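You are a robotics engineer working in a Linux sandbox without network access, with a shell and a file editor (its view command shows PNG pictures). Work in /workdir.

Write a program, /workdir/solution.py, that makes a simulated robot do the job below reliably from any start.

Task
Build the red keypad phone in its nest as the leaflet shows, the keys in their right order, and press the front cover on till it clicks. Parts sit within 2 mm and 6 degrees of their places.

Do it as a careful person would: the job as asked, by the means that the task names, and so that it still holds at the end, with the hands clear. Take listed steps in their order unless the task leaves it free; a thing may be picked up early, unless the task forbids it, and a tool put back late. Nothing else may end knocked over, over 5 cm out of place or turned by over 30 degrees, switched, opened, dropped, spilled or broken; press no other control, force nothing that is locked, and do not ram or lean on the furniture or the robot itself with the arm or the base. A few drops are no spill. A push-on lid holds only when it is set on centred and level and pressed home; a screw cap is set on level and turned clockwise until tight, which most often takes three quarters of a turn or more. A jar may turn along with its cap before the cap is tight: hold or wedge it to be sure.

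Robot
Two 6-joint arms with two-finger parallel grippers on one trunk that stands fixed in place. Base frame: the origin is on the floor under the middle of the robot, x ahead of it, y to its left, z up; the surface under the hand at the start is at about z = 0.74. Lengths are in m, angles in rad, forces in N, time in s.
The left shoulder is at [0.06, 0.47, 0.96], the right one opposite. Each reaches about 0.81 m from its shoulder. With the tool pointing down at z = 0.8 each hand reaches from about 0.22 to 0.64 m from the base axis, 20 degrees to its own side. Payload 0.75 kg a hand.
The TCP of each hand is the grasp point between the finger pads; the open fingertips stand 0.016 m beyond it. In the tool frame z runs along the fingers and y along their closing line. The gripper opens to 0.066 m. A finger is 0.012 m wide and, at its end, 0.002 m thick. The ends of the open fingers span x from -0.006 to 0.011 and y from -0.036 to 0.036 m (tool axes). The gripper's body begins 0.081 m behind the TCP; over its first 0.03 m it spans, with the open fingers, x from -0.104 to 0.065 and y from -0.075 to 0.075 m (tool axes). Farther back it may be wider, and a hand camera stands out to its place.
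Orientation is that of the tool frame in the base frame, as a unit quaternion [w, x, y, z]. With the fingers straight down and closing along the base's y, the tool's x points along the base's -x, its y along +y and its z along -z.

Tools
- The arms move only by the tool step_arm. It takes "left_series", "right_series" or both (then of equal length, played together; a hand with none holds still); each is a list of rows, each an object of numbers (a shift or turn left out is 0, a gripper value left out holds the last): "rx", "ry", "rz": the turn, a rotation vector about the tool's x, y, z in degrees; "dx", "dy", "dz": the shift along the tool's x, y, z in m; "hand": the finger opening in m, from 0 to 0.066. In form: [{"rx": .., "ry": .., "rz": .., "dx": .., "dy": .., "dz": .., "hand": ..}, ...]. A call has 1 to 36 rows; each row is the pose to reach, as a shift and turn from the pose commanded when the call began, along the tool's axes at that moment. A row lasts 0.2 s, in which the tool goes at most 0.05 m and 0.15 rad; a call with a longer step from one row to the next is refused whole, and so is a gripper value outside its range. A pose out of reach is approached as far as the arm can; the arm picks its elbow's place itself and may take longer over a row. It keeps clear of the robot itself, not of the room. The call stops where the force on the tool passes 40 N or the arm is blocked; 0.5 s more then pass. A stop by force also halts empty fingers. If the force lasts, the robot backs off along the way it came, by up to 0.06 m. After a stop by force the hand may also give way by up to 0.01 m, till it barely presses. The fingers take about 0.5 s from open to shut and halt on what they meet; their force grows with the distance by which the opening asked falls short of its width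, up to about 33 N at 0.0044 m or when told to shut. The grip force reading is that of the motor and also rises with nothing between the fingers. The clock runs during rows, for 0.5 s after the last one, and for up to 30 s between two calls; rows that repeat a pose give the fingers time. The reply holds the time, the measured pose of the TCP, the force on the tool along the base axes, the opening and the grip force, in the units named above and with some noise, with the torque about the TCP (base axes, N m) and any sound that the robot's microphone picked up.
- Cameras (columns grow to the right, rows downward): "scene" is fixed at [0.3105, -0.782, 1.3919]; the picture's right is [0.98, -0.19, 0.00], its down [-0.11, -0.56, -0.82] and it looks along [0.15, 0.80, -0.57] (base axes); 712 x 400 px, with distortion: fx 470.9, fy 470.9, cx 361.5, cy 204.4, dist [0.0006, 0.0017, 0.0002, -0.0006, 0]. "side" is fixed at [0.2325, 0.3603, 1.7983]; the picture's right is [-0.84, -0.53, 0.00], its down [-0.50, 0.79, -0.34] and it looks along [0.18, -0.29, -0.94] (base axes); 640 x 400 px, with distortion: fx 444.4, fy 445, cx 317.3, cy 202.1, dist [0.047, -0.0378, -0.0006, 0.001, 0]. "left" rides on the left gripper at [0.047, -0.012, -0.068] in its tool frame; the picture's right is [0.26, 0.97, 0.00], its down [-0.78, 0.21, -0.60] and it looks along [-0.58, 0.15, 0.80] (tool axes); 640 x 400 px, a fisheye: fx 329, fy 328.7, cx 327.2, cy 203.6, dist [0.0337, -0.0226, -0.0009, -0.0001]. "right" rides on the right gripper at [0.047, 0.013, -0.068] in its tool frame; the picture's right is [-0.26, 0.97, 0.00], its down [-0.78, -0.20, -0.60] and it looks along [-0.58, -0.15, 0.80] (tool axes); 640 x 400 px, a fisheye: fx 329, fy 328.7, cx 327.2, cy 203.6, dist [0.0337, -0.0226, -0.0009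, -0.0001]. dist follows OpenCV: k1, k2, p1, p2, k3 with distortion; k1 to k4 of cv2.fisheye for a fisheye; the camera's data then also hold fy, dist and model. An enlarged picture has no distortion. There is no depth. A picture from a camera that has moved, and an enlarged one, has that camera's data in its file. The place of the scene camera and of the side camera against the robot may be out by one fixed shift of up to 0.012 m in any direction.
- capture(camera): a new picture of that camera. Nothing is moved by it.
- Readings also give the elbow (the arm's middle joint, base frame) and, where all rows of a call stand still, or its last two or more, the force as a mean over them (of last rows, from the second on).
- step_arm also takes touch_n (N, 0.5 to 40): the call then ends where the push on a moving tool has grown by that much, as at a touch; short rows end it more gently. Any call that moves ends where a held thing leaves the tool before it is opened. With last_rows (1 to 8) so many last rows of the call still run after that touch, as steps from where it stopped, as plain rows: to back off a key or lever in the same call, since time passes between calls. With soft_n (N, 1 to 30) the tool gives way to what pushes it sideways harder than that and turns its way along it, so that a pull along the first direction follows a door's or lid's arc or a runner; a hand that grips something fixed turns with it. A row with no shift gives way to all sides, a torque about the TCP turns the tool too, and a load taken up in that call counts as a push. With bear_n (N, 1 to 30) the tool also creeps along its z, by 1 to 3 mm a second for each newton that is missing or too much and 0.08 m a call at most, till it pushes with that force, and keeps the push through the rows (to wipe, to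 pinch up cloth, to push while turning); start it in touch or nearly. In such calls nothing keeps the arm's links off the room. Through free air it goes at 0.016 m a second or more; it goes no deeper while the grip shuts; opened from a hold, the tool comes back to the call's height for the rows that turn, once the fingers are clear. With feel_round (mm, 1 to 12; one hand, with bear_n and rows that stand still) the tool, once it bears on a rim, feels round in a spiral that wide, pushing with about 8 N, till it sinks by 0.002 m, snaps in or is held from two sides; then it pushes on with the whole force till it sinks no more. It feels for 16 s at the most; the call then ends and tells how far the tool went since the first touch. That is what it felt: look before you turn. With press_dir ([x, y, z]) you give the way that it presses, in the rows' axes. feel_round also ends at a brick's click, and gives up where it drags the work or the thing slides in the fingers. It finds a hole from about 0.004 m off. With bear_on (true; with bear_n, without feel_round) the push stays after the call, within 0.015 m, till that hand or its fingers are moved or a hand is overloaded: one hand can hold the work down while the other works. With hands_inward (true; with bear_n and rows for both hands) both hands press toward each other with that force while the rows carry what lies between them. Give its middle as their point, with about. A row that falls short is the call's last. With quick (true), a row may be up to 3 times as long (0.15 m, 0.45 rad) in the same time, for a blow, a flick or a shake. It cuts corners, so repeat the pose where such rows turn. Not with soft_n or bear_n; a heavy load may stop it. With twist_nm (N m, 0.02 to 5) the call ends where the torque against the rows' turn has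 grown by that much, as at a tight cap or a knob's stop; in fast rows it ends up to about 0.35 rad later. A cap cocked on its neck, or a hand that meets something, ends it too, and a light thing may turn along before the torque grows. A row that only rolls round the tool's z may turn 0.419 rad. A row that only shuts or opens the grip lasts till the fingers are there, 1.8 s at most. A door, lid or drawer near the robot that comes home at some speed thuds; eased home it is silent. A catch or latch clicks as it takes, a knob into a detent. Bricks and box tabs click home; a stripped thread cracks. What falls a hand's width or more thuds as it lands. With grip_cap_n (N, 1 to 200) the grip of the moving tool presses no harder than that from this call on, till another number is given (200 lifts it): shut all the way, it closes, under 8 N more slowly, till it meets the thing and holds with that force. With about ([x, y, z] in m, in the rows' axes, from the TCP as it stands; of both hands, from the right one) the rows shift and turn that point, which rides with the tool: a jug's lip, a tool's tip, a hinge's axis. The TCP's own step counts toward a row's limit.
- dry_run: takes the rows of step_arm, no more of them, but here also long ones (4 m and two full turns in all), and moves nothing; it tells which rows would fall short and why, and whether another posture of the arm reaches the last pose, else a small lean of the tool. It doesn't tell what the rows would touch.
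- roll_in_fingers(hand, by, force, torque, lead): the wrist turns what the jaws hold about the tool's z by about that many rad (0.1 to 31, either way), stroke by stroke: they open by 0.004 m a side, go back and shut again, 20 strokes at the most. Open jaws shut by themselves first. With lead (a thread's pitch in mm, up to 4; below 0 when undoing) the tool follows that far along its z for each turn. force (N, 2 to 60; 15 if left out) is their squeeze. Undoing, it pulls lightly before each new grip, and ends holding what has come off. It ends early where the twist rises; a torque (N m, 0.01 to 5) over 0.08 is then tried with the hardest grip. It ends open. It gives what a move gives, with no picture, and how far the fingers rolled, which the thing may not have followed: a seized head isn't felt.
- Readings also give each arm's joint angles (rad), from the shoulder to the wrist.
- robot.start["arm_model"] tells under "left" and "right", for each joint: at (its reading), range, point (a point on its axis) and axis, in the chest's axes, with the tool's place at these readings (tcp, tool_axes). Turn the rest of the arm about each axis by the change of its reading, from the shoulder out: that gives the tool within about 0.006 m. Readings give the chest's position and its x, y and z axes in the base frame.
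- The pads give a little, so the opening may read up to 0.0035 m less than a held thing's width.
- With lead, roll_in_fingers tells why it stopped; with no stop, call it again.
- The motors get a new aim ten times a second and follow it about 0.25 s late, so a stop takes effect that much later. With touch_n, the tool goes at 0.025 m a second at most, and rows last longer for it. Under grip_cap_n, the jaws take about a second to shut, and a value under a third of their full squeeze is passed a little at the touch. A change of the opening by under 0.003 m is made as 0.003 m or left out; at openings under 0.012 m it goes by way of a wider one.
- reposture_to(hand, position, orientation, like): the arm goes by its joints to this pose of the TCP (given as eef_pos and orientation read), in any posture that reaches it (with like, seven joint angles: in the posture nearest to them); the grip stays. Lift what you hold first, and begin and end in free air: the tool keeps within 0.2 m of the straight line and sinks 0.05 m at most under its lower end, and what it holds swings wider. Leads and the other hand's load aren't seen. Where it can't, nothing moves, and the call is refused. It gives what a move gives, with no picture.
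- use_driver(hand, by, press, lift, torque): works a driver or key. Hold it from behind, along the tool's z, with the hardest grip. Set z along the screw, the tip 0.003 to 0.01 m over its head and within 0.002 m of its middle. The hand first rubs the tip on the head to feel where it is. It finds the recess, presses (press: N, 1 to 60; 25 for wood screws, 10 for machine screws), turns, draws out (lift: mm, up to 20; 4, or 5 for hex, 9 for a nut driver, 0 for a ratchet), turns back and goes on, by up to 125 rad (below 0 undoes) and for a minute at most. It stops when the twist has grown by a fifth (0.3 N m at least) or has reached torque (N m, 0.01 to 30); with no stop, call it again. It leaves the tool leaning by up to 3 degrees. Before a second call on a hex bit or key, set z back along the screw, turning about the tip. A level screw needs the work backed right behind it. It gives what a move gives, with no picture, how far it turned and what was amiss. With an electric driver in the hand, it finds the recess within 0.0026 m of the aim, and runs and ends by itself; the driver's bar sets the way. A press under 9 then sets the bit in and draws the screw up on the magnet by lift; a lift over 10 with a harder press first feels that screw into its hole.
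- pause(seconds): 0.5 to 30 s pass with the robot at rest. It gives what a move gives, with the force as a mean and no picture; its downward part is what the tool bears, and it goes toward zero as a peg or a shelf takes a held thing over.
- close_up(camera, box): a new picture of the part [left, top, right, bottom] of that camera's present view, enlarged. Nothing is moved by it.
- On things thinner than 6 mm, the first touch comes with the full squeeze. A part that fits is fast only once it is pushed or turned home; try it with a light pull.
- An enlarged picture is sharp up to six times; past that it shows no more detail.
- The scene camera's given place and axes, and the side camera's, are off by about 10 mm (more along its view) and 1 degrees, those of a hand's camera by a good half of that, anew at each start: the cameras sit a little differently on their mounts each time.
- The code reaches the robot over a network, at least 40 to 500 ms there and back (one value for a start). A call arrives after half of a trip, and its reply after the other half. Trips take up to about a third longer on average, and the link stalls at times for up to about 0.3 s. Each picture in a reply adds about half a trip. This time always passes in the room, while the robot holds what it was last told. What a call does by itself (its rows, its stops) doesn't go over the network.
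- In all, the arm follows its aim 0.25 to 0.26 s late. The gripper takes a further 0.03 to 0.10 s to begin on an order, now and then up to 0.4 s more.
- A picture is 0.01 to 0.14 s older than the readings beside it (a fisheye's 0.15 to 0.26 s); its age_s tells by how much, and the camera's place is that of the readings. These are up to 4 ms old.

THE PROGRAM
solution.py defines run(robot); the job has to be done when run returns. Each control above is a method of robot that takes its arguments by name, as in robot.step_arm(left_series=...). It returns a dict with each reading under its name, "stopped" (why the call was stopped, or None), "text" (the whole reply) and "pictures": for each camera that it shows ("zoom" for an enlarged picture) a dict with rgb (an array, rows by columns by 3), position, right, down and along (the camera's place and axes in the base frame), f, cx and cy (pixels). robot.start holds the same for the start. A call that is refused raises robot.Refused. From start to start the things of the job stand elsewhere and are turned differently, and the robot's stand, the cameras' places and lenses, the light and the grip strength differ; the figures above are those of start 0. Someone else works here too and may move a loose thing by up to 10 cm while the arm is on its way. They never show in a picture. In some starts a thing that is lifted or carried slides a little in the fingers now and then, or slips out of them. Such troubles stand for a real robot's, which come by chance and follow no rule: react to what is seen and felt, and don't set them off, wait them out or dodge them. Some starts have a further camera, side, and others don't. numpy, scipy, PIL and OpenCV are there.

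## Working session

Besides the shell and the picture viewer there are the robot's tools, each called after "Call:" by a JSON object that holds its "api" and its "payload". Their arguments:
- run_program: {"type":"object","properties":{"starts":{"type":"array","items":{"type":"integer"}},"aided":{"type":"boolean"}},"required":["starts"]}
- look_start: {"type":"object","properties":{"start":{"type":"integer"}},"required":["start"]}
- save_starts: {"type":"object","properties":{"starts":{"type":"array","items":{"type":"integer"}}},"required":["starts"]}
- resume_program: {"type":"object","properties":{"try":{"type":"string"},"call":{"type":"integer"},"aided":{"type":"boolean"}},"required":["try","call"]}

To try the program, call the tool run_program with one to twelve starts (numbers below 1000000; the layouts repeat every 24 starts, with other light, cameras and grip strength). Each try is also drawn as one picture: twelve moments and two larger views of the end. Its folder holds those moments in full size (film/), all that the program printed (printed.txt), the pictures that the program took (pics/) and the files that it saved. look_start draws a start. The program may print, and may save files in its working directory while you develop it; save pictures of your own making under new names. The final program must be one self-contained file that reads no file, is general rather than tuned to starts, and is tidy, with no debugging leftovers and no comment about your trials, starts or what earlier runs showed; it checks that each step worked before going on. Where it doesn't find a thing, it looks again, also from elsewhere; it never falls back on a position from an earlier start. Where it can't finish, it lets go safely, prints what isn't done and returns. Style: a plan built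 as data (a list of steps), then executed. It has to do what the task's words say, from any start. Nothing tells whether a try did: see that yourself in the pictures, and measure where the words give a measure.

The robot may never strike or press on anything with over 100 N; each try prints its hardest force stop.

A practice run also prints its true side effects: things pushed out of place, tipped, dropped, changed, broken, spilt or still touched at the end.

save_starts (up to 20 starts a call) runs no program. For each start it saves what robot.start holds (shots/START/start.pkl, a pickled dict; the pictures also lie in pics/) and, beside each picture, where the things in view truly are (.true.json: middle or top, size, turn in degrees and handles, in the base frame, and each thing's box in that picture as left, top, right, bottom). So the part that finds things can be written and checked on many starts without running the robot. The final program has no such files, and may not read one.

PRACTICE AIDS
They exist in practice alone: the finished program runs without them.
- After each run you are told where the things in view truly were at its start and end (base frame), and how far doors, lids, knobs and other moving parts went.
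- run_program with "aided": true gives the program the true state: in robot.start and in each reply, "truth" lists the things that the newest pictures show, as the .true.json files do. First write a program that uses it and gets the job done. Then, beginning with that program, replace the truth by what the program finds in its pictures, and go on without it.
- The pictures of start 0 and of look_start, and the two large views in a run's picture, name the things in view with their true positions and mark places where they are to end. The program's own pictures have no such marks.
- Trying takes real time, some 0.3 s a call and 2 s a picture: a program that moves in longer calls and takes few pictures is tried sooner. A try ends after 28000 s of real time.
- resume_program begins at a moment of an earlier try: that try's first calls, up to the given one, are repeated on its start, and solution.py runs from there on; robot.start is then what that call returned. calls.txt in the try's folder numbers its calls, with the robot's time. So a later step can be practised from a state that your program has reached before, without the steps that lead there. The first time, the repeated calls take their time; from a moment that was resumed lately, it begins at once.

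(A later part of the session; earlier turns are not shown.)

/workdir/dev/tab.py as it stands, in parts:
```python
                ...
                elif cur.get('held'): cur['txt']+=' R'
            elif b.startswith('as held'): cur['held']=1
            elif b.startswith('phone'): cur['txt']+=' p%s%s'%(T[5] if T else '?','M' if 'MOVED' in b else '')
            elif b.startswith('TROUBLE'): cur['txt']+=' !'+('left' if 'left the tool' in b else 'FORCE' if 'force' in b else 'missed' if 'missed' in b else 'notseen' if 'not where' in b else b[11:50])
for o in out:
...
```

Call:
{"api": "run_program", "payload": {"starts": [2,3,5,7,8,10,11,13,16,17,19,20], "aided": true}}

```text
start 2: the program ran to its end; ended at 1785 s after 1078 calls; force stops 0; side effects: none; picture: runs/034_start2/film.png
truly, at the start (base frame, m): red back shell middle [0.353, 0.219, 0.746], turned -13.0 degrees; white battery middle [0.547, 0.154, 0.743], turned -126.0 degrees; ringer speaker middle [0.49, 0.232, 0.753], turned -90.0 degrees; vibration motor middle [0.49, 0.282, 0.753], turned -90.0 degrees; keypad board middle [0.697, 0.319, 0.747], turned -83.0 degrees; small display middle [0.627, -0.07, 0.751], turned -91.0 degrees; earpiece middle [0.491, 0.337, 0.753], turned -88.0 degrees; key frame middle [0.537, -0.108, 0.75], turned -92.0 degrees; call key row middle [0.701, -0.149, 0.743], turned -89.0 degrees; key row one to three middle [0.393, -0.069, 0.743], turned -121.0 degrees; key row four to six middle [0.557, -0.252, 0.743], turned -108.0 degrees; key row seven to nine middle [0.672, -0.1, 0.743], turned -81.0 degrees; star key row middle [0.416, -0.169, 0.743], turned -80.0 degrees; red front cover middle [0.632, -0.3, 0.744], turned 166.0 degrees
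truly, at the end (base frame, m): red back shell middle [0.537, 0.027, 0.756], turned -90.0 degrees; white battery middle [0.517, 0.027, 0.754], turned -90.0 degrees; ringer speaker middle [0.569, 0.038, 0.754], turned -90.0 degrees; vibration motor middle [0.569, 0.012, 0.754], turned -175.0 degrees; keypad board middle [0.535, 0.027, 0.759], turned -90.0 degrees; small display middle [0.562, 0.027, 0.76], turned -90.0 degrees; earpiece middle [0.588, 0.027, 0.76], turned -89.0 degrees; key frame middle [0.508, 0.028, 0.76], turned -90.0 degrees; call key row middle [0.533, 0.027, 0.762], turned -90.0 degrees; key row one to three middle [0.522, 0.027, 0.762], turned -90.0 degrees; key row four to six middle [0.511, 0.027, 0.762], turned -90.0 degrees; key row seven to nine middle [0.499, 0.027, 0.762], turned -90.0 degrees; star key row middle [0.489, 0.027, 0.762], turned -90.0 degrees; red front cover middle [0.632, -0.3, 0.744], turned 166.0 degrees; stubby screwdriver middle [0.33, -0.808, 0.756], turned -86.0 degrees; jaw screw middle [0.42, -0.795, 0.755], turned -90.0 degrees
Stopped: no hand can take the front cover where it lies. Not done: seat the front cover, press the front cover.

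start 3: the program ran to its end; ended at 2223 s after 1097 calls; force stops 0; side effects: none; picture: runs/034_start3/film.png
truly, at the start (base frame, m): red back shell middle [0.388, 0.155, 0.746], turned 104.0 degrees; white battery middle [0.651, 0.26, 0.743], turned -79.0 degrees; ringer speaker middle [0.49, 0.232, 0.753], turned -90.0 degrees; vibration motor middle [0.49, 0.282, 0.753], turned -90.0 degrees; keypad board middle [0.661, 0.346, 0.75], turned -113.0 degrees; small display middle [0.616, -0.112, 0.749], turned -99.0 degrees; earpiece middle [0.49, 0.333, 0.753], turned -90.0 degrees; key frame middle [0.487, -0.098, 0.75], turned -70.0 degrees; call key row middle [0.581, -0.234, 0.743], turned -82.0 degrees; key row one to three middle [0.379, -0.082, 0.743], turned -121.0 degrees; key row four to six middle [0.614, -0.212, 0.743], turned -85.0 degrees; key row seven to nine middle [0.573, -0.159, 0.752], turned -85.0 degrees; star key row middle [0.44, -0.168, 0.743], turned -84.0 degrees; red front cover middle [0.713, -0.339, 0.744], turned -139.0 degrees
truly, at the end (base frame, m): red back shell middle [0.537, 0.028, 0.756], turned -90.0 degrees; white battery middle [0.517, 0.027, 0.754], turned -90.0 degrees; ringer speaker middle [0.569, 0.038, 0.754], turned -89.0 degrees; vibration motor middle [0.569, 0.013, 0.754], turned -93.0 degrees; keypad board middle [0.535, 0.027, 0.759], turned -90.0 degrees; small display middle [0.562, 0.027, 0.76], turned -90.0 degrees; earpiece middle [0.588, 0.027, 0.76], turned -92.0 degrees; key frame middle [0.508, 0.028, 0.76], turned -89.0 degrees; call key row middle [0.532, 0.028, 0.762], turned -89.0 degrees; key row one to three middle [0.522, 0.028, 0.762], turned -89.0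 degrees; key row four to six middle [0.511, 0.028, 0.762], turned -90.0 degrees; key row seven to nine middle [0.499, 0.028, 0.762], turned -89.0 degrees; star key row middle [0.488, 0.028, 0.762], turned -89.0 degrees; red front cover middle [0.535, 0.028, 0.76], turned -90.0 degrees; stubby screwdriver middle [0.33, -0.807, 0.756], turned -86.0 degrees; jaw screw middle [0.42, -0.795, 0.755], turned -90.0 degrees

start 5: the program ran to its end; ended at 2387 s after 1278 calls; force stops 0; side effects: none; picture: runs/034_start5/film.png
truly, at the start (base frame, m): red back shell middle [0.287, 0.192, 0.746], turned -33.0 degrees; white battery middle [0.631, 0.298, 0.743], turned -107.0 degrees; ringer speaker middle [0.49, 0.332, 0.753], turned -90.0 degrees; keypad board middle [0.614, 0.475, 0.749], turned -123.0 degrees; small display middle [0.61, 0.023, 0.748], turned -71.0 degrees; key frame middle [0.409, 0.033, 0.741], turned -121.0 degrees; call key row middle [0.593, -0.076, 0.754], turned -90.0 degrees; key row one to three middle [0.482, -0.072, 0.754], turned -89.0 degrees; key row four to six middle [0.67, -0.09, 0.744], turned -115.0 degrees; key row seven to nine middle [0.562, -0.063, 0.753], turned -91.0 degrees; star key row middle [0.436, -0.085, 0.743], turned -104.0 degrees; red front cover middle [0.599, -0.201, 0.744], turned -38.0 degrees; jaw screw middle [0.42, -0.695, 0.755], turned -90.0 degrees; stubby screwdriver middle [0.33, -0.708, 0.756], turned -86.0 degrees; jaw screw middle [0.42, -0.731, 0.755], turned -90.0 degrees; blue holder jaw middle [0.525, -0.718, 0.748], turned 180.0 degrees
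truly, at the end (base frame, m): red back shell middle [0.537, 0.128, 0.756], turned -90.0 degrees; white battery middle [0.517, 0.128, 0.754], turned -90.0 degrees; ringer speaker middle [0.569, 0.138, 0.754], turned -90.0 degrees; keypad board middle [0.535, 0.127, 0.759], turned -90.0 degrees; small display middle [0.562, 0.127, 0.76], turned -90.0 degrees; key frame middle [0.508, 0.128, 0.76], turned -90.0 degrees; call key row middle [0.533, 0.127, 0.762], turned -90.0 degrees; key row one to three middle [0.522, 0.127, 0.762], turned -90.0 degrees; key row four to six middle [0.511, 0.128, 0.762], turned -90.0 degrees; key row seven to nine middle [0.5, 0.128, 0.762], turned -89.0 degrees; star key row middle [0.489, 0.128, 0.762], turned -90.0 degrees; red front cover middle [0.535, 0.128, 0.76], turned -90.0 degrees; stubby screwdriver middle [0.33, -0.708, 0.756], turned -86.0 degrees; jaw screw middle [0.42, -0.695, 0.755], turned -90.0 degrees; jaw screw middle [0.42, -0.731, 0.755], turned -90.0 degrees; blue holder jaw middle [0.525, -0.718, 0.748], turned 180.0 degrees

start 7: the program ran to its end; ended at 2439 s after 1316 calls; force stops 0; side effects: none; picture: runs/034_start7/film.png
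truly, at the start (base frame, m): red back shell middle [0.358, 0.077, 0.746], turned -57.0 degrees; white battery middle [0.566, 0.136, 0.743], turned -94.0 degrees; ringer speaker middle [0.491, 0.228, 0.753], turned -90.0 degrees; vibration motor middle [0.49, 0.282, 0.753], turned -90.0 degrees; keypad board middle [0.589, 0.305, 0.749], turned -96.0 degrees; small display middle [0.629, -0.1, 0.753], turned -101.0 degrees; earpiece middle [0.49, 0.332, 0.753], turned -90.0 degrees; key frame middle [0.484, -0.086, 0.748], turned -96.0 degrees; call key row middle [0.606, -0.21, 0.745], turned -90.0 degrees; key row one to three middle [0.421, -0.113, 0.743], turned -77.0 degrees; key row four to six middle [0.684, -0.125, 0.743], turned -111.0 degrees; key row seven to nine middle [0.474, -0.212, 0.743], turned -95.0 degrees; star key row middle [0.515, -0.182, 0.754], turned -87.0 degrees; red front cover middle [0.732, -0.258, 0.744], turned 59.0 degrees
truly, at the end (base frame, m): red back shell middle [0.537, 0.028, 0.756], turned -90.0 degrees; white battery middle [0.517, 0.027, 0.754], turned -90.0 degrees; ringer speaker middle [0.568, 0.038, 0.754], turned -90.0 degrees; vibration motor middle [0.568, 0.013, 0.754], turned -87.0 degrees; keypad board middle [0.535, 0.028, 0.759], turned -90.0 degrees; small display middle [0.562, 0.028, 0.76], turned -90.0 degrees; earpiece middle [0.587, 0.028, 0.76], turned -90.0 degrees; key frame middle [0.507, 0.028, 0.76], turned -90.0 degrees; call key row middle [0.532, 0.027, 0.762], turned -90.0 degrees; key row one to three middle [0.521, 0.028, 0.762], turned -90.0 degrees; key row four to six middle [0.51, 0.027, 0.762], turned -89.0 degrees; key row seven to nine middle [0.499, 0.027, 0.762], turned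 -90.0 degrees; star key row middle [0.488, 0.027, 0.762], turned -90.0 degrees; red front cover middle [0.535, 0.028, 0.76], turned -88.0 degrees; stubby screwdriver middle [0.33, -0.808, 0.756], turned -86.0 degrees; jaw screw middle [0.42, -0.795, 0.755], turned -90.0 degrees

start 8: the program ran to its end; ended at 2263 s after 1341 calls; force stops 0; side effects: none; picture: runs/034_start8/film.png
truly, at the start (base frame, m): red back shell middle [0.376, 0.142, 0.746], turned -131.0 degrees; white battery middle [0.661, 0.171, 0.743], turned -126.0 degrees; ringer speaker middle [0.49, 0.232, 0.753], turned -90.0 degrees; vibration motor middle [0.49, 0.282, 0.753], turned -90.0 degrees; keypad board middle [0.668, 0.329, 0.749], turned -79.0 degrees; small display middle [0.631, -0.112, 0.749], turned -56.0 degrees; earpiece middle [0.488, 0.341, 0.75], turned -90.0 degrees; key frame middle [0.52, -0.085, 0.752], turned -100.0 degrees; call key row middle [0.566, -0.236, 0.743], turned -99.0 degrees; key row one to three middle [0.455, -0.067, 0.743], turned -101.0 degrees; key row four to six middle [0.608, -0.241, 0.743], turned -94.0 degrees; key row seven to nine middle [0.661, -0.182, 0.754], turned -84.0 degrees; star key row middle [0.421, -0.091, 0.743], turned -74.0 degrees; red front cover middle [0.718, -0.288, 0.744], turned 82.0 degrees; jaw screw middle [0.42, -0.795, 0.755], turned -90.0 degrees; stubby screwdriver middle [0.33, -0.808, 0.756], turned -86.0 degrees
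truly, at the end (base frame, m): red back shell middle [0.537, 0.028, 0.756], turned -90.0 degrees; white battery middle [0.517, 0.027, 0.754], turned -90.0 degrees; ringer speaker middle [0.568, 0.038, 0.754], turned -90.0 degrees; vibration motor middle [0.568, 0.013, 0.754], turned -57.0 degrees; keypad board middle [0.535, 0.028, 0.759], turned -90.0 degrees; small display middle [0.561, 0.028, 0.76], turned -90.0 degrees; earpiece middle [0.587, 0.028, 0.76], turned -90.0 degrees; key frame middle [0.508, 0.028, 0.76], turned -89.0 degrees; call key row middle [0.532, 0.028, 0.762], turned -89.0 degrees; key row one to three middle [0.521, 0.028, 0.762], turned -90.0 degrees; key row four to six middle [0.511, 0.028, 0.762], turned -89.0 degrees; key row seven to nine middle [0.499, 0.028, 0.762], turned -89.0 degrees; star key row middle [0.489, 0.028, 0.762], turned -89.0 degrees; red front cover middle [0.535, 0.028, 0.76], turned -89.0 degrees; stubby screwdriver middle [0.33, -0.808, 0.756], turned -86.0 degrees; jaw screw middle [0.42, -0.795, 0.755], turned -90.0 degrees

start 10: the program ran to its end; ended at 2419 s after 1358 calls; force stops 0; side effects: none; picture: runs/034_start10/film.png
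truly, at the start (base frame, m): red back shell middle [0.403, 0.154, 0.746], turned -47.0 degrees; white battery middle [0.624, 0.134, 0.743], turned -87.0 degrees; ringer speaker middle [0.49, 0.232, 0.753], turned -90.0 degrees; vibration motor middle [0.49, 0.282, 0.753], turned -90.0 degrees; keypad board middle [0.625, 0.304, 0.749], turned -99.0 degrees; small display middle [0.607, -0.081, 0.748], turned -75.0 degrees; earpiece middle [0.489, 0.351, 0.744], turned 90.0 degrees; key frame middle [0.417, -0.07, 0.741], turned -113.0 degrees; call key row middle [0.602, -0.161, 0.752], turned -90.0 degrees; key row one to three middle [0.383, -0.166, 0.743], turned -87.0 degrees; key row four to six middle [0.668, -0.123, 0.743], turned -88.0 degrees; key row seven to nine middle [0.481, -0.154, 0.75], turned -93.0 degrees; star key row middle [0.445, -0.184, 0.743], turned -70.0 degrees; red front cover middle [0.658, -0.274, 0.744], turned -72.0 degrees
truly, at the end (base frame, m): red back shell middle [0.537, 0.028, 0.756], turned -90.0 degrees; white battery middle [0.517, 0.028, 0.754], turned -90.0 degrees; ringer speaker middle [0.569, 0.039, 0.754], turned -90.0 degrees; vibration motor middle [0.569, 0.014, 0.754], turned -91.0 degrees; keypad board middle [0.535, 0.028, 0.759], turned -90.0 degrees; small display middle [0.562, 0.028, 0.76], turned -90.0 degrees; key frame middle [0.508, 0.028, 0.76], turned -90.0 degrees; call key row middle [0.533, 0.029, 0.762], turned -90.0 degrees; key row one to three middle [0.522, 0.029, 0.762], turned -90.0 degrees; key row four to six middle [0.511, 0.029, 0.762], turned -90.0 degrees; key row seven to nine middle [0.5, 0.028, 0.762], turned -90.0 degrees; star key row middle [0.489, 0.028, 0.762], turned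 -90.0 degrees; red front cover middle [0.535, 0.028, 0.76], turned -90.0 degrees; stubby screwdriver middle [0.33, -0.807, 0.756], turned -86.0 degrees; jaw screw middle [0.42, -0.795, 0.755], turned -90.0 degrees; jaw screw middle [0.42, -0.831, 0.755], turned -90.0 degrees

start 11: the program ran to its end; ended at 3434 s after 1601 calls; force stops 0; side effects: none; picture: runs/034_start11/film.png
truly, at the start (base frame, m): red back shell middle [0.575, 0.204, 0.746], turned -87.0 degrees; white battery middle [0.623, 0.28, 0.749], turned -91.0 degrees; ringer speaker middle [0.49, 0.282, 0.753], turned -90.0 degrees; vibration motor middle [0.49, 0.332, 0.753], turned -90.0 degrees; keypad board middle [0.583, 0.359, 0.75], turned -79.0 degrees; small display middle [0.619, -0.039, 0.751], turned -81.0 degrees; earpiece middle [0.49, 0.383, 0.753], turned -90.0 degrees; key frame middle [0.491, -0.031, 0.75], turned -106.0 degrees; call key row middle [0.6, -0.181, 0.743], turned -88.0 degrees; key row one to three middle [0.384, -0.094, 0.743], turned -113.0 degrees; key row four to six middle [0.554, -0.197, 0.743], turned -107.0 degrees; key row seven to nine middle [0.606, -0.106, 0.751], turned -89.0 degrees; star key row middle [0.426, -0.066, 0.743], turned -85.0 degrees; red front cover middle [0.52, -0.321, 0.744], turned -115.0 degrees
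truly, at the end (base frame, m): red back shell middle [0.537, 0.078, 0.756], turned -90.0 degrees; white battery middle [0.517, 0.078, 0.754], turned -90.0 degrees; ringer speaker middle [0.569, 0.089, 0.754], turned -89.0 degrees; keypad board middle [0.535, 0.078, 0.759], turned -90.0 degrees; small display middle [0.562, 0.078, 0.76], turned -90.0 degrees; earpiece middle [0.588, 0.078, 0.76], turned -90.0 degrees; key frame middle [0.507, 0.078, 0.76], turned -90.0 degrees; call key row middle [0.532, 0.078, 0.762], turned -90.0 degrees; key row one to three middle [0.522, 0.078, 0.762], turned -90.0 degrees; key row four to six middle [0.51, 0.078, 0.762], turned -90.0 degrees; key row seven to nine middle [0.5, 0.078, 0.762], turned -90.0 degrees; star key row middle [0.489, 0.078, 0.762], turned -90.0 degrees; red front cover middle [0.52, -0.321, 0.744], turned -115.0 degrees; stubby screwdriver middle [0.33, -0.757, 0.756], turned -86.0 degrees; blue holder jaw middle [0.525, -0.768, 0.748], turned 180.0 degrees
Stopped: the row *0# is not to be found. Not done: seat the row *0#, seat the front cover, press the front cover.

start 13: the program ran to its end; ended at 2625 s after 1392 calls; force stops 0; side effects: none; picture: runs/034_start13/film.png
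truly, at the start (base frame, m): red back shell middle [0.359, 0.06, 0.746], turned -26.0 degrees; white battery middle [0.579, 0.283, 0.754], turned -91.0 degrees; ringer speaker middle [0.49, 0.282, 0.753], turned -90.0 degrees; vibration motor middle [0.49, 0.332, 0.753], turned -90.0 degrees; keypad board middle [0.592, 0.407, 0.752], turned -86.0 degrees; small display middle [0.622, -0.016, 0.75], turned -99.0 degrees; earpiece middle [0.49, 0.383, 0.753], turned -90.0 degrees; key frame middle [0.492, -0.052, 0.75], turned -91.0 degrees; call key row middle [0.608, -0.127, 0.754], turned -95.0 degrees; key row one to three middle [0.487, -0.125, 0.754], turned -96.0 degrees; key row four to six middle [0.68, -0.147, 0.743], turned -85.0 degrees; key row seven to nine middle [0.571, -0.105, 0.75], turned -92.0 degrees; star key row middle [0.432, -0.127, 0.743], turned -119.0 degrees; red front cover middle [0.642, -0.233, 0.744], turned -80.0 degrees
truly, at the end (base frame, m): red back shell middle [0.537, 0.078, 0.756], turned -90.0 degrees; white battery middle [0.517, 0.078, 0.754], turned -90.0 degrees; ringer speaker middle [0.569, 0.088, 0.754], turned -90.0 degrees; keypad board middle [0.535, 0.078, 0.759], turned -90.0 degrees; small display middle [0.562, 0.078, 0.76], turned -90.0 degrees; earpiece middle [0.587, 0.078, 0.76], turned -90.0 degrees; key frame middle [0.507, 0.078, 0.76], turned -90.0 degrees; call key row middle [0.532, 0.078, 0.762], turned -90.0 degrees; key row one to three middle [0.522, 0.079, 0.762], turned -90.0 degrees; key row four to six middle [0.51, 0.079, 0.762], turned -90.0 degrees; key row seven to nine middle [0.499, 0.078, 0.762], turned -90.0 degrees; star key row middle [0.488, 0.078, 0.762], turned -90.0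 degrees; red front cover middle [0.535, 0.078, 0.76], turned -89.0 degrees; stubby screwdriver middle [0.33, -0.757, 0.756], turned -86.0 degrees; jaw screw middle [0.42, -0.745, 0.755], turned -90.0 degrees; jaw screw middle [0.42, -0.781, 0.755], turned -90.0 degrees

start 16: the program ran to its end; ended at 844 s after 547 calls; force stops 1, the hardest at 40 N; side effects: none; picture: runs/034_start16/film.png
truly, at the start (base frame, m): red back shell middle [0.367, 0.108, 0.746], turned -167.0 degrees; white battery middle [0.543, 0.185, 0.743], turned -105.0 degrees; ringer speaker middle [0.49, 0.232, 0.753], turned -90.0 degrees; keypad board middle [0.68, 0.324, 0.748], turned -58.0 degrees; small display middle [0.64, -0.066, 0.75], turned -74.0 degrees; earpiece middle [0.49, 0.333, 0.753], turned -90.0 degrees; key frame middle [0.423, -0.054, 0.741], turned -121.0 degrees; call key row middle [0.602, -0.226, 0.743], turned -87.0 degrees; key row one to three middle [0.476, -0.139, 0.743], turned -103.0 degrees; key row four to six middle [0.65, -0.217, 0.743], turned -82.0 degrees; key row seven to nine middle [0.436, -0.186, 0.743], turned -80.0 degrees; star key row middle [0.588, -0.085, 0.743], turned -88.0 degrees; red front cover middle [0.445, -0.364, 0.744], turned -44.0 degrees; stubby screwdriver middle [0.33, -0.807, 0.756], turned -86.0 degrees; jaw screw middle [0.42, -0.831, 0.755], turned -90.0 degrees; blue holder jaw middle [0.525, -0.818, 0.748], turned 180.0 degrees
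truly, at the end (base frame, m): red back shell middle [0.536, 0.023, 0.758], turned -85.0 degrees; white battery middle [0.543, 0.185, 0.743], turned -105.0 degrees; ringer speaker middle [0.565, 0.038, 0.756], turned -102.0 degrees; vibration motor middle [0.569, 0.011, 0.755], turned -63.0 degrees; keypad board middle [0.68, 0.324, 0.748], turned -58.0 degrees; small display middle [0.64, -0.066, 0.75], turned -74.0 degrees; earpiece middle [0.49, 0.333, 0.753], turned -90.0 degrees; key frame middle [0.423, -0.054, 0.741], turned -121.0 degrees; call key row middle [0.602, -0.226, 0.743], turned -87.0 degrees; key row one to three middle [0.476, -0.139, 0.743], turned -103.0 degrees; key row four to six middle [0.65, -0.217, 0.743], turned -82.0 degrees; key row seven to nine middle [0.436, -0.186, 0.743], turned -80.0 degrees; star key row middle [0.588, -0.085, 0.743], turned -88.0 degrees; red front cover middle [0.445, -0.364, 0.744], turned -44.0 degrees; stubby screwdriver middle [0.33, -0.807, 0.756], turned -86.0 degrees; jaw screw middle [0.42, -0.795, 0.755], turned -90.0 degrees
Stopped: the motor could not be seated. Not done: seat the motor, seat the speaker, seat the battery, seat the board, seat the earpiece, seat the display, seat the key frame, seat the call row, seat the row 123, seat the row 456, seat the row 789, seat the row *0#, seat the front cover, press the front cover.

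start 17: the program ran to its end; ended at 1721 s after 932 calls; force stops 0; side effects: none; picture: runs/034_start17/film.png
truly, at the start (base frame, m): red back shell middle [0.339, 0.23, 0.746], turned 161.0 degrees; white battery middle [0.623, 0.218, 0.743], turned -130.0 degrees; ringer speaker middle [0.49, 0.282, 0.753], turned -90.0 degrees; vibration motor middle [0.49, 0.332, 0.753], turned -90.0 degrees; keypad board middle [0.58, 0.439, 0.743], turned -120.0 degrees; small display middle [0.641, -0.04, 0.753], turned -96.0 degrees; earpiece middle [0.49, 0.382, 0.753], turned -90.0 degrees; key frame middle [0.452, -0.057, 0.741], turned -74.0 degrees; call key row middle [0.53, -0.184, 0.743], turned -62.0 degrees; key row one to three middle [0.383, -0.118, 0.743], turned -52.0 degrees; key row four to six middle [0.615, -0.192, 0.743], turned -103.0 degrees; key row seven to nine middle [0.578, -0.089, 0.743], turned -87.0 degrees; star key row middle [0.625, -0.129, 0.754], turned -100.0 degrees; red front cover middle [0.622, -0.316, 0.744], turned -72.0 degrees
truly, at the end (base frame, m): red back shell middle [0.537, 0.078, 0.756], turned -90.0 degrees; white battery middle [0.517, 0.077, 0.754], turned -90.0 degrees; ringer speaker middle [0.569, 0.088, 0.754], turned -91.0 degrees; vibration motor middle [0.569, 0.063, 0.754], turned 171.0 degrees; keypad board middle [0.535, 0.077, 0.759], turned -90.0 degrees; small display middle [0.662, -0.039, 0.747], turned -92.0 degrees; earpiece middle [0.587, 0.077, 0.76], turned -90.0 degrees; key frame middle [0.452, -0.057, 0.741], turned -74.0 degrees; call key row middle [0.53, -0.184, 0.743], turned -62.0 degrees; key row one to three middle [0.383, -0.118, 0.743], turned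 -52.0 degrees; key row four to six middle [0.615, -0.192, 0.743], turned -103.0 degrees; key row seven to nine middle [0.578, -0.089, 0.743], turned -87.0 degrees; star key row middle [0.625, -0.129, 0.754], turned -100.0 degrees; red front cover middle [0.622, -0.316, 0.744], turned -72.0 degrees; stubby screwdriver middle [0.33, -0.758, 0.756], turned -86.0 degrees; blue holder jaw middle [0.525, -0.768, 0.748], turned 180.0 degrees
Stopped: no hand can take the display where it lies. Not done: seat the display, seat the key frame, seat the call row, seat the row 123, seat the row 456, seat the row 789, seat the row *0#, seat the front cover, press the front cover.

start 19: the program ran to its end; ended at 1641 s after 1003 calls; force stops 0; side effects: none; picture: runs/034_start19/film.png
truly, at the start (base frame, m): red back shell middle [0.384, -0.094, 0.746], turned -125.0 degrees; white battery middle [0.62, 0.161, 0.743], turned -81.0 degrees; ringer speaker middle [0.49, 0.232, 0.753], turned -90.0 degrees; vibration motor middle [0.49, 0.282, 0.753], turned -90.0 degrees; keypad board middle [0.661, 0.36, 0.75], turned -89.0 degrees; small display middle [0.614, -0.082, 0.75], turned -106.0 degrees; earpiece middle [0.49, 0.332, 0.753], turned -90.0 degrees; key frame middle [0.522, -0.085, 0.752], turned -108.0 degrees; call key row middle [0.59, -0.159, 0.752], turned -91.0 degrees; key row one to three middle [0.496, -0.192, 0.754], turned -90.0 degrees; key row four to six middle [0.626, -0.195, 0.752], turned -90.0 degrees; key row seven to nine middle [0.44, -0.209, 0.743], turned -73.0 degrees; star key row middle [0.546, -0.161, 0.752], turned -88.0 degrees; red front cover middle [0.578, -0.329, 0.744], turned 13.0 degrees
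truly, at the end (base frame, m): red back shell middle [0.537, 0.028, 0.756], turned -90.0 degrees; white battery middle [0.517, 0.028, 0.754], turned -90.0 degrees; ringer speaker middle [0.569, 0.038, 0.754], turned -90.0 degrees; vibration motor middle [0.569, 0.013, 0.754], turned -90.0 degrees; keypad board middle [0.535, 0.028, 0.759], turned -90.0 degrees; small display middle [0.562, 0.028, 0.76], turned -90.0 degrees; earpiece middle [0.587, 0.028, 0.76], turned -91.0 degrees; key frame middle [0.507, 0.028, 0.76], turned -90.0 degrees; call key row middle [0.533, 0.028, 0.762], turned -89.0 degrees; key row one to three middle [0.522, 0.028, 0.762], turned -89.0 degrees; key row four to six middle [0.511, 0.028, 0.762], turned -91.0 degrees; key row seven to nine middle [0.5, 0.028, 0.762], turned -89.0 degrees; star key row middle [0.489, 0.028, 0.762], turned -90.0 degrees; red front cover middle [0.535, 0.028, 0.76], turned -89.0 degrees; stubby screwdriver middle [0.33, -0.808, 0.756], turned -86.0 degrees; jaw screw middle [0.42, -0.795, 0.755], turned -90.0 degrees

start 20: the program ran to its end; ended at 1044 s after 545 calls; force stops 0; side effects: none; picture: runs/034_start20/film.png
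truly, at the start (base frame, m): red back shell middle [0.396, 0.204, 0.746], turned -156.0 degrees; white battery middle [0.563, 0.183, 0.743], turned -93.0 degrees; ringer speaker middle [0.49, 0.232, 0.753], turned -90.0 degrees; vibration motor middle [0.49, 0.282, 0.753], turned -90.0 degrees; keypad board middle [0.68, 0.354, 0.748], turned -113.0 degrees; small display middle [0.632, -0.09, 0.753], turned -85.0 degrees; earpiece middle [0.49, 0.332, 0.753], turned -90.0 degrees; key frame middle [0.472, -0.082, 0.747], turned -96.0 degrees; call key row middle [0.594, -0.158, 0.751], turned -95.0 degrees; key row one to three middle [0.378, -0.058, 0.743], turned -107.0 degrees; key row four to six middle [0.64, -0.16, 0.752], turned -105.0 degrees; key row seven to nine middle [0.564, -0.197, 0.751], turned -91.0 degrees; star key row middle [0.398, -0.186, 0.743], turned -89.0 degrees; red front cover middle [0.626, -0.3, 0.744], turned 2.0 degrees
truly, at the end (base frame, m): red back shell middle [0.537, 0.027, 0.756], turned -90.0 degrees; white battery middle [0.563, 0.183, 0.743], turned -93.0 degrees; ringer speaker middle [0.49, 0.232, 0.753], turned -90.0 degrees; vibration motor middle [0.491, 0.282, 0.756], turned -81.0 degrees; keypad board middle [0.68, 0.354, 0.748], turned -113.0 degrees; small display middle [0.632, -0.09, 0.753], turned -85.0 degrees; earpiece middle [0.49, 0.332, 0.753], turned -90.0 degrees; key frame middle [0.472, -0.082, 0.747], turned -96.0 degrees; call key row middle [0.594, -0.158, 0.751], turned -95.0 degrees; key row one to three middle [0.378, -0.058, 0.743], turned -107.0 degrees; key row four to six middle [0.64, -0.16, 0.752], turned -105.0 degrees; key row seven to nine middle [0.564, -0.197, 0.751], turned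 -91.0 degrees; star key row middle [0.398, -0.186, 0.743], turned -89.0 degrees; red front cover middle [0.626, -0.3, 0.744], turned 2.0 degrees; stubby screwdriver middle [0.33, -0.808, 0.756], turned -86.0 degrees; jaw screw middle [0.42, -0.795, 0.755], turned -90.0 degrees
Stopped: the motor is not to be found. Not done: seat the motor, seat the speaker, seat the battery, seat the board, seat the earpiece, seat the display, seat the key frame, seat the call row, seat the row 123, seat the row 456, seat the row 789, seat the row *0#, seat the front cover, press the front cover.
```

```bash
cd /workdir; for d in runs/034_start*; do echo "== $d $(grep -c FORCED $d/log.txt) forced, $(grep -c TROUBLE $d/log.txt) troubles, snap $(grep -c snap $d/log.txt) $(tail -1 $d/log.txt)"; done; tail -22 runs/034_start2/log.txt | cut -c1-200
```

```text
== runs/034_start10 7 forced, 8 troubles, snap 1 1358 2418.5 END cpu 335
== runs/034_start11 4 forced, 11 troubles, snap 0 1601 3434.3 END cpu 1014
== runs/034_start13 5 forced, 8 troubles, snap 1 1392 2625.2 END cpu 275
== runs/034_start16 1 forced, 8 troubles, snap 0  547  844.4 END cpu 86
== runs/034_start17 2 forced, 7 troubles, snap 0  932 1721.1 END cpu 401
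== runs/034_start19 3 forced, 2 troubles, snap 1 1003 1641.4 END cpu 179
== runs/034_start2 5 forced, 6 troubles, snap 0 1078 1784.5 END cpu 277
== runs/034_start20 1 forced, 3 troubles, snap 0  545 1044.2 END cpu 293
== runs/034_start3 5 forced, 5 troubles, snap 1 1097 2222.9 END cpu 254
== runs/034_start5 5 forced, 6 troubles, snap 1 1278 2386.4 END cpu 249
== runs/034_start7 6 forced, 7 troubles, snap 1 1316 2438.9 END cpu 270
== runs/034_start8 7 forced, 9 troubles, snap 1 1341 2263.2 END cpu 246
1022 1672.8   grip 45.6 -> 45.2 F 0.1
1032 1690.9  inspect row *0# True pic 192 [259.3 -13.4 741.3|y-0.1 t11.2] 0.57  cpu 3.7 T[264 -13 740|y-1 t0]
1032 1690.9  plan l>seat c3.6 w41 o51 lean-20 tip[0.  0.  3.4] tool tilt 20 [485.0 30.8 759.1|y-89.2 t0.0] cpu 1.9
1032 1690.9  > pick
1035 1700.7   see pic 193 [259.0 -13.4 741.6|y0.0 t10.8] 0.48 d (-0.32 0.02 0.31|0.4 -0.2 0.2) T[264 -13 740|y-1 t0]
1038 1704.0   settle n 2 miss [-0.1  0.6 -0.2  0.2  0.3 -0.1]
1039 1705.0   settle n 0 miss [-0.1  0.1 -0.3 -0.1  0.  -0.2]
1040 1706.6   grip 0.0 -> 40.3 F 11.0
1043 1709.3   see pic 194 [260.8 -13.3 770.9|y0.1 t0.5] 0.68 d (-0.05 0.62 0.38|11.2 -0.9 -0.1) T[265 -14 769|y0 t1]
1043 1709.3  as held l>seat c6.3 w41 o66 lean-8 tip[ 0.1 -1.9  3.5] tool tilt 9 [485.0 30.6 760.1|y-89.2 t3.0] room 4.4
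1043 1709.3  > put_in_seat
1047 1716.6   phone pic 195 (0.17 -0.83 0.23|-0.2 -0.3 0.1) 0.56 0.52 part off (0.67 1.07 11.02|0.3 -2.9 -0.3) h0.47  T[490 27 768|y-90 t3]
1052 1721.9   settle n 4 miss [-0.2  0.   0.5  0.   0.1 -0.1]
1054 1723.0   phone pic 196 (0.37 -0.80 0.62|-0.1 -0.2 0.3) 0.54 0.51 part off (-0.13 0.01 4.26|-0.1 -3.1 -0.1) h0.53  T[489 27 762|y-90 t3]
1057 1726.0   settle n 3 miss [ 0.1 -0.2  0.5  0.1 -0.1  0.1]
1058 1727.2   grip 45.6 -> 45.2 F 0.0
1066 1743.0  inspect row *0# True pic 198 [484.8 30.4 758.8|y-89.4 t1.6] 0.82 off (0.35 -0.21 -0.30|1.5 -0.5 -0.3) ps 0.58 0.33 cpu 3.1 T[489 27 758|y-90 t0]
1066 1743.0  SEATED row *0#
1066 1743.0 ===== 13 front cover (resume at call 1066)
1074 1764.5  inspect front cover True pic 200 [632.1 -295.4 738.7|y166.6 t0.7] 0.64  cpu 3.4 T[632 -300 740|y166 t0]
1074 1764.5   TROUBLE in best_move Trouble no hand can take the front cover where it lies pic 200
1078 1784.5 END cpu 277
```

```bash
cd /workdir/dev; python - <<'E'
import re
s=open('tab.py').read()
if 'FORCED' not in s:
    s=s.replace("            elif b.startswith('as held')","            elif b.startswith('FORCED'): cur['txt']+=' !F:'+b.split()[1]\n            elif b.startswith('as held')")
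    s=s.replace("else b[11:50])","else '' if 'forced' in b else b[11:50])").replace("'FORCE' if 'force' in b","'FORCE' if 'force' in b and 'forced' not in b")
    open('tab.py','w').write(s)
E
python tab.py 034 | awk '/SEATED/&&!/!/{next}{print}' | cut -c1-170
```

```text
2   170 k shell l>top c9 w56 L0 z0. t0 |lift t0/0 s.77 => ok t0
2   193 k shell l>seat c2 w56 L30 z2.5 t0 |lift t1/1 s.85 !F:beside p1 p0 => ok t0 SEATED
2   226 motor   l>seat c4 w10 L35 z4.2 t0 |lift t0/1 s.78 !F:on ! => NOTFOUND t0
2   493 display r~>top c28 w34 L59 z2.1 t25 |lift t17/17 s.86 !F:after ! => ok t14
2   519 display r~>top c26 w34 L-55 z1.9 t14 |lift t13/13 s.78 => ok t0
2   584 y frame r>seat c21 w49 L25 z2.1 t20 |lift t20/21 s.82 => ok t0
2   655 all row r~>top c24 w41 L-43 z3.4 t0 |lift t0/3 s.70 !F:after ! => ok t0
2   677 all row r>top c25 w41 L-45 z3.5 t0 |lift t0/1 s.74 => ok t0
2   947 *0#     r>seat c6 w41 L35 z4.6 t0 |lift t1/1 s.83 !F:on ! => ok t90
2   970 *0#     r>top c31 w6 L0 z3.1 t90 !pick Trouble the fingers do not get dow => ok t90
2  1005 *0#     r>top c31 w41 L-85 z3.1 t90 |lift t90/88 s.19 => ok t0
3   156 k shell l>seat c3 w56 L35 z2.9 t0 |lift t1/0 s.82 !F:on ! => ok t13
3   295 battery l>seat c2 w34 L35 z2.9 t0 |lift t0/1 s.95 !F:on ! => ok t0
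3   446 display r>top c18 w42 L20 z2.2 t19 |lift t18/18 s.73 => ok t0
3   514 y frame r>top c15 w49 L0 z0. t16 |lift t16/16 s.69 => ok t0
3   586 all row r>seat c10 w9 L40 z4.9 t0 |lift t1/2 s.91 !F:on ! => ok t29
3   609 all row r>top c10 w41 L20 z3.4 t29 |lift t27/30 s.72 => ok t0
3   751 456     r>seat c12 w9 L35 z6.1 t0 |lift t0/0 s.79 !F:on ! => ok t90
3   775 456     r>top c28 w6 L0 z3.1 t90 |lift t84/84 s.54 => ok t90
3   806 456     l>top c16 w41 L-55 z3.1 t90 |lift t90/90 s.81 => ok t0
3   944 *0#     r>seat c6 w41 L35 z4.6 t0 |lift t0/1 s.83 !F:on ! => ok t0
3  1012 t cover r~>top c14 w6 L34 z4.8 t0 |lift t12/12 s.78 => ok t0
5   186 motor   l>seat c2 w10 L20 z3. t0 |lift t0/2 s.56 !F:after ! => ok t0
5   341 board   l>seat c4 w50 L5 z-1.8 t7 !notseen => NOTFOUND t0
5   368 board   lL>seat c7 w46 L15 z2.5 t0 |lift t1/2 s.80 !left => ok t7
5   392 board   l>top c20 w50 L-15 z-0.9 t7 |lift t7/7 s.77 => ok t0
5   419 board   lL>seat c8 w46 L-15 z2.5 t0 !left => ok t0
5   529 display l>seat c10 w34 L30 z3.8 t22 |lift t21/21 s.93 !F:on ! => ok t3
5   644 all row r>top c9 w41 L35 z4.6 t0 |lift t0/2 s.81 => ok t0
5   716 123     r>top c7 w41 L10 z2.6 t0 |lift t0/0 s.38 => ok t0
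5   745 123     l>seat c2 w41 L15 z3. t0 |lift t0/1 s.62 !F:beside p1 p3M p13M p13 => ok t0
5   906 456     r~>top c29 w6 L-5 z3.3 t90 |lift t87/88 s.32 => ok t0
5   934 456     l>seat c1 w41 L15 z3. t0 |lift t0/0 s.54 !F:beside p1 p1 => ok t19
5   966 456     l>seat c2 w41 L5 z2.9 t19 !missed => ok t0 SEATED
5   993 789     r~>top c14 w9 L54 z4.1 t30 |lift t26/29 s.64 => ok t0
5  1021 789     l>seat c1 w41 L5 z2.1 t0 |lift t0/0 s.60 !F:beside p0 p1 => ok t0
5  1153 t cover r>top c10 w56 L15 z3.3 t0 |lift t1/0 s.85 => ok t0
5  1184 t cover l>seat c2 w56 L25 z2.1 t0 |lift t0/0 s.75 p0 p1 => ok t0
7   165 k shell l>seat c3 w56 L30 z2.5 t0 |lift t1/1 s.80 !F:on ! => ok t2
7   396 board   lL>seat c10 w38 L45 z4.7 t17 |lift t1/17 s.21 => ok t0
7   419 board   lL>seat c10 w46 L35 z4.1 t0 !pick Stopped the left arm stopped: out  => ok t0
7   429 board   lL>seat c13 w38 L35 z4.1 t0 |lift t0/0 s.77 p0 p0 p0 => ok t0
7   471 board   l>seat c5 w50 L25 z-0.1 t0 |lift t0/0 s.88 !F:beside p0 p0 p0 p0 => ok t0
7   586 display r~>top c20 w34 L33 z-1.8 t0 |lift t1/1 s.86 !F:after ! => ok t21
7   611 display r>top c18 w42 L25 z3.4 t21 |lift t20/21 s.86 => ok t0
7   688 y frame r>top c16 w49 L15 z-0.9 t12 |lift t12/12 s.81 !F:on ! => ok t12
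7   761 all row r>top c13 w9 L30 z4.2 t4 |lift t5/4 s.79 => ok t0
7   898 456     r~>top c20 w9 L32 z5.9 t0 |lift t12/15 s.82 => ok t0
7  1001 *0#     r>seat c6 w41 L40 z4.9 t0 |lift t0/0 s.71 !F:on ! => ok t90
7  1026 *0#     r>top c24 w6 L0 z3.1 t90 !missed => ok t90
7  1046 *0#     r>top c25 w6 L-0 z3.1 t90 |lift t88/89 s.40 => ok t0
7  1076 *0#     l>seat c8 w41 L10 z2.6 t0 |lift t0/10 s.51 p10M p11 => ok t19
7  1188 t cover r~>top c19 w6 L32 z6.3 t0 |lift t15/15 s.87 !F:on ! => NOTFOUND t6
7  1229 t cover r~>top c14 w10 L29 z4.5 t6 |lift t8/8 s.72 => ok t0
8   186 motor   l>seat c5 w10 L40 z5.2 t0 |lift t0/0 s.82 p1 p1 => ok t22
8   219 motor   l>seat c5 w10 L35 z4.2 t22 !missed => ok t0 SEATED
8   277 battery l>seat c2 w34 L35 z2.9 t0 |lift t0/0 s.96 !F:beside p0 p0 => ok t0
8   369 board   l>seat c5 w50 L20 z-0.5 t7 !notseen => NOTFOUND t0
8   397 board   lL>seat c21 w46 L-45 z4.7 t0 |lift t0/0 s.78 !F:beside p3M p1 p0 p3M => ok t2
8   485 arpiece l~>top c24 w6 L-20 z1.7 t54 !measure_hold Lost the earpiece is not i => ok t0
8   505 arpiece l~>top c25 w6 L25 z2.6 t0 !measure_hold Lost the earpiece is not i => ok t90
8   529 arpiece l>top c24 w14 L60 z0.6 t90 |lift t90/90 s.99 => ok t0
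8   601 display r>top c16 w42 L25 z2.1 t17 |lift t15/16 s.86 => ok t0
8   671 y frame r>seat c9 w49 L40 z3.2 t0 |lift t0/1 s.75 !F:beside p3M p0 => ok t4
8   745 arpiece l~>top c35 w6 L40 z4.6 t0 !left => ok t0
8   779 arpiece r~>top c31 w6 L41 z4.6 t0 |lift t5/1 s.00 => ok t0
8   885 all row r>top c9 w41 L5 z0.4 t0 |lift t0/1 s.62 => ok t0
8   910 all row l>seat c3 w41 L35 z4.6 t0 |lift t0/1 s.89 !F:after ! => ok t0
8   980 123     l>seat c6 w41 L40 z4.9 t0 |lift t0/1 s.86 !F:after ! => ok t0
8  1068 456     r>top c10 w41 L10 z2.6 t0 |lift t0/1 s.42 !F:after ! => ok t0
8  1135 789     r>seat c8 w41 L40 z4.9 t0 |lift t0/0 s.68 !F:after ! => ok t0
8  1263 t cover r>top c12 w56 L35 z4.9 t0 |lift t0/0 s.87 => ok t0
10  231 speaker l>seat c6 w20 L40 z4.5 t0 |lift t0/1 s.97 !F:after ! => ok t0
10  334 board   l>seat c5 w50 L20 z-0.5 t13 |lift t13/12 s.83 !F:on ! => ok t16
10  405 arpiece l~>far side c60 w6 L34 z0.7 t163 !measure_hold Lost the earpiece is not i => ok t180
10  425 arpiece l>near side c51 w14 L-35 z0.6 t180 !missed => ok t180
10  440 arpiece l>near side c51 w14 L45 z-0. t180 |lift t179/177 s.90 => ok t90
10  472 arpiece l>top c23 w14 L65 z1.8 t90 |lift t90/90 s.82 => ok t0
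10  551 display r>top c18 w42 L20 z-0.5 t17 |lift t19/19 s.89 !F:on ! => ok t0
10  576 display r>top c17 w34 L25 z2.1 t0 |lift t1/0 s.91 => ok t0
10  770 123     r>top c10 w41 L5 z0.4 t0 |lift t0/1 s.59 !F:on ! => ok t90
10  793 123     r>top c18 w41 L-70 z3.1 t90 |lift t90/90 s.74 => ok t0
10  865 456     r>top c19 w41 L-45 z3.5 t0 |lift t1/1 s.59 => ok t0
10  891 456     l>seat c2 w41 L30 z4.2 t0 |lift t0/0 s.75 !F:on ! => ok t0
10  958 789     r>seat c7 w9 L45 z6.7 t20 |lift t20/20 s.70 !F:beside p0 p0 => ok t4
10 1011 789     l>seat c3 w41 L35 z5.4 t4 |lift t3/5 s.47 p3 p4M p7M p12 => ok t18
10 1103 789     l>seat c4 w41 L20 z3.4 t18 !missed => ok t0 SEATED
10 1128 *0#     r>seat c7 w9 L35 z6.1 t0 |lift t0/1 s.77 !F:beside p1 p1 => ok t22
10 1218 t cover r>top c13 w56 L-15 z3.3 t0 |lift t0/0 s.68 => ok t0
10 1241 t cover l>seat c3 w56 L35 z4.9 t0 |lift t0/0 s.72 p1 p1 p1 p0M => ok t0
11  150 k shell l>seat c1 w56 L20 z1.7 t0 |lift t0/0 s.80 !F:on ! => ok t0
11  175 k shell l>seat c2 w56 L15 z1.3 t0 !pick Trouble the fingers do not get dow => ok t0
11  205 k shell l>seat c2 w56 L30 z2.5 t0 !pick Trouble the fingers do not get dow => ok t0
11  220 k shell l>seat c3 w56 L10 z2.9 t0 !pick Trouble the fingers do not get dow => ok t0
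11  442 arpiece l>seat c9 w14 L20 z2.2 t0 |lift t0/1 s.68 p9 p9 => ok t90
11  483 arpiece l>top c18 w14 L-45 z0.5 t90 !notseen => ok t90
11  495 arpiece l>top c18 w14 L-45 z0.5 t90 !missed => ok t90
11  513 arpiece l>top c19 w14 L55 z0.9 t90 |lift t89/89 s.92 => ok t0
11  580 display r>top c15 w34 L25 z2.1 t28 |lift t27/29 s.76 => ok t0
11  607 display l>seat c3 w42 L25 z2.1 t0 |lift t0/0 s.93 !F:on ! => ok t0
11  727 all row r>top c8 w41 L20 z3.4 t0 |lift t0/0 s.86 => ok t0
11  857 456     r>top c8 w41 L5 z0.4 t0 |lift t0/0 s.46 => ok t0
11  945 789     r~>top c15 w9 L46 z3.6 t22 |lift t23/23 s.75 !F:on ! => ok t0
11 1016 *0#     l>seat c6 w9 L30 z5.7 t0 |lift t0/1 s.71 !F:on ! => NOTFOUND t180
11 1189 *0#     l>near side c38 w41 L-35 z3.3 t180 !notseen => NOTFOUND t180
13  186 motor   l>seat c3 w10 L30 z3.8 t0 |lift t0/2 s.84 !F:on ! => ok t0
13  210 motor   l>seat c4 w10 L25 z3.4 t0 !left => ok t0
13  392 arpiece l>seat c9 w14 L20 z2.2 t0 |lift t0/1 s.52 !F:after ! => ok t0
13  461 display r~>top c26 w34 L61 z-0.2 t20 |lift t13/13 s.69 => ok t0
13  495 display l>seat c3 w42 L30 z2.5 t0 !notseen => NOTFOUND t0
13  527 display l>seat c4 w42 L30 z2.5 t0 |lift t0/2 s.89 !F:beside p2 p2 => ok t3
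13  614 y frame r>top c13 w49 L5 z0.4 t16 !missed => ok t16
13  637 y frame r>top c14 w49 L0 z0. t16 !missed => ok t16
13  659 y frame r>top c14 w49 L-5 z0.4 t16 |lift t16/16 s.77 => ok t0
13  744 all row r>top c9 w41 L30 z4.2 t0 |lift t0/1 s.78 => ok t0
13  820 123     r>top c7 w9 L5 z0.4 t0 |lift t0/1 s.53 => ok t0
13  892 456     r>top c15 w41 L35 z4.6 t0 !pick Trouble the fingers do not get dow => ok t0
13  928 456     r>top c16 w41 L-40 z3.2 t0 |lift t0/1 s.77 => ok t0
13  955 456     l>seat c3 w41 L-15 z3. t0 |lift t0/1 s.62 !F:on ! => ok t1
13  979 456     l>far side c38 w41 L-35 z3.3 t1 |lift t180/180 s.98 => ok t90
13 1004 456     l>top c16 w41 L65 z3.1 t90 |lift t90/92 s.83 => ok t0
13 1076 789     r>top c12 w9 L45 z3.5 t21 |lift t21/21 s.68 => ok t0
13 1110 789     l>seat c1 w41 L15 z3. t0 |lift t0/0 s.40 !F:beside p0 p1 => ok t4
13 1145 789     l>seat c2 w41 L15 z3. t4 |lift t2/4 s.28 => ok t0
13 1240 *0#     r>top c7 w41 L0 z0. t0 |lift t1/1 s.68 => ok t0
13 1321 t cover r>top c11 w56 L30 z4.5 t0 |lift t0/2 s.83 => ok t0
16  229 speaker l>seat c5 w20 L40 z4.5 t0 |lift t0/1 s.96 !F:beside p1 p1 => ok t8
16  266 speaker l>seat c5 w20 L40 z4.5 t8 |lift t9/8 s.84 p2 p2 => ok t3
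16  321 motor   l>seat c4 w10 L35 z4.2 t5 !left => ok t5
16  342 motor   l>seat c8 w10 L30 z3.8 t5 !measure_hold Lost the motor is not in t => ok t5
16  383 motor   l>seat c8 w10 L40 z4.5 t5 !measure_hold Lost the motor is not in t => ok t5
16  424 motor   r>seat c6 w10 L45 z4. t5 !missed => ok t11
16  464 motor   r>seat c8 w10 L35 z4.2 t11 !pick Trouble the fingers do not get dow => ok t12
16  502 motor   l>seat c8 w10 L45 z4. t12 !FORCE => ok t2
16  521 motor   l>seat c8 w10 L-35 z2.9 t2 !missed => ok t2
17  185 motor   l>seat c3 w10 L25 z3.4 t0 |lift t0/3 s.57 !left => NOTFOUND t0
17  225 motor   l>near side c43 w10 L-25 z2.4 t0 |lift t179/180 s.25 !F:on ! => ok t0
17  250 motor   l>seat c3 w10 L25 z3.4 t0 |lift t0/0 s.93 !left => NOTFOUND t180
17  287 motor   l>far side c39 w10 L-35 z0.8 t180 |lift t180/173 s.39 => NOTFOUND t92
17  646 motor   l>seat c9 w10 L45 z4. t92 !missed => ok t0
17  826 arpiece l>seat c10 w14 L15 z1.8 t0 |lift t0/1 s.92 !F:on ! => ok t0
17  905 display r~>top c29 w33 L39 z-0. t0 !measure_hold Lost the display is not in => ok t20
19  270 battery l>seat c2 w34 L35 z2.9 t0 |lift t0/0 s.95 !F:beside p0 p0 => ok t3
19  394 arpiece l>seat c11 w14 L40 z4.5 t0 |lift t0/2 s.93 !F:on ! => ok t0
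19  459 display r>top c18 w34 L20 z3. t27 |lift t27/27 s.93 !F:on ! => ok t20
19  483 display r>top c14 w42 L15 z1.8 t20 |lift t20/19 s.83 => ok t0
19  681 123     r>top c10 w9 L0 z0. t32 |lift t27/31 s.24 => ok t0
19  754 456     r>top c10 w41 L-15 z3.8 t27 |lift t24/26 s.52 => ok t0
20  192 motor   l>seat c5 w10 L40 z4.5 t0 |lift t0/1 s.81 !F:after ! => ok t92
20  215 motor   l~>top c25 w5 L-36 z1.6 t92 !notseen => NOTFOUND t92
```

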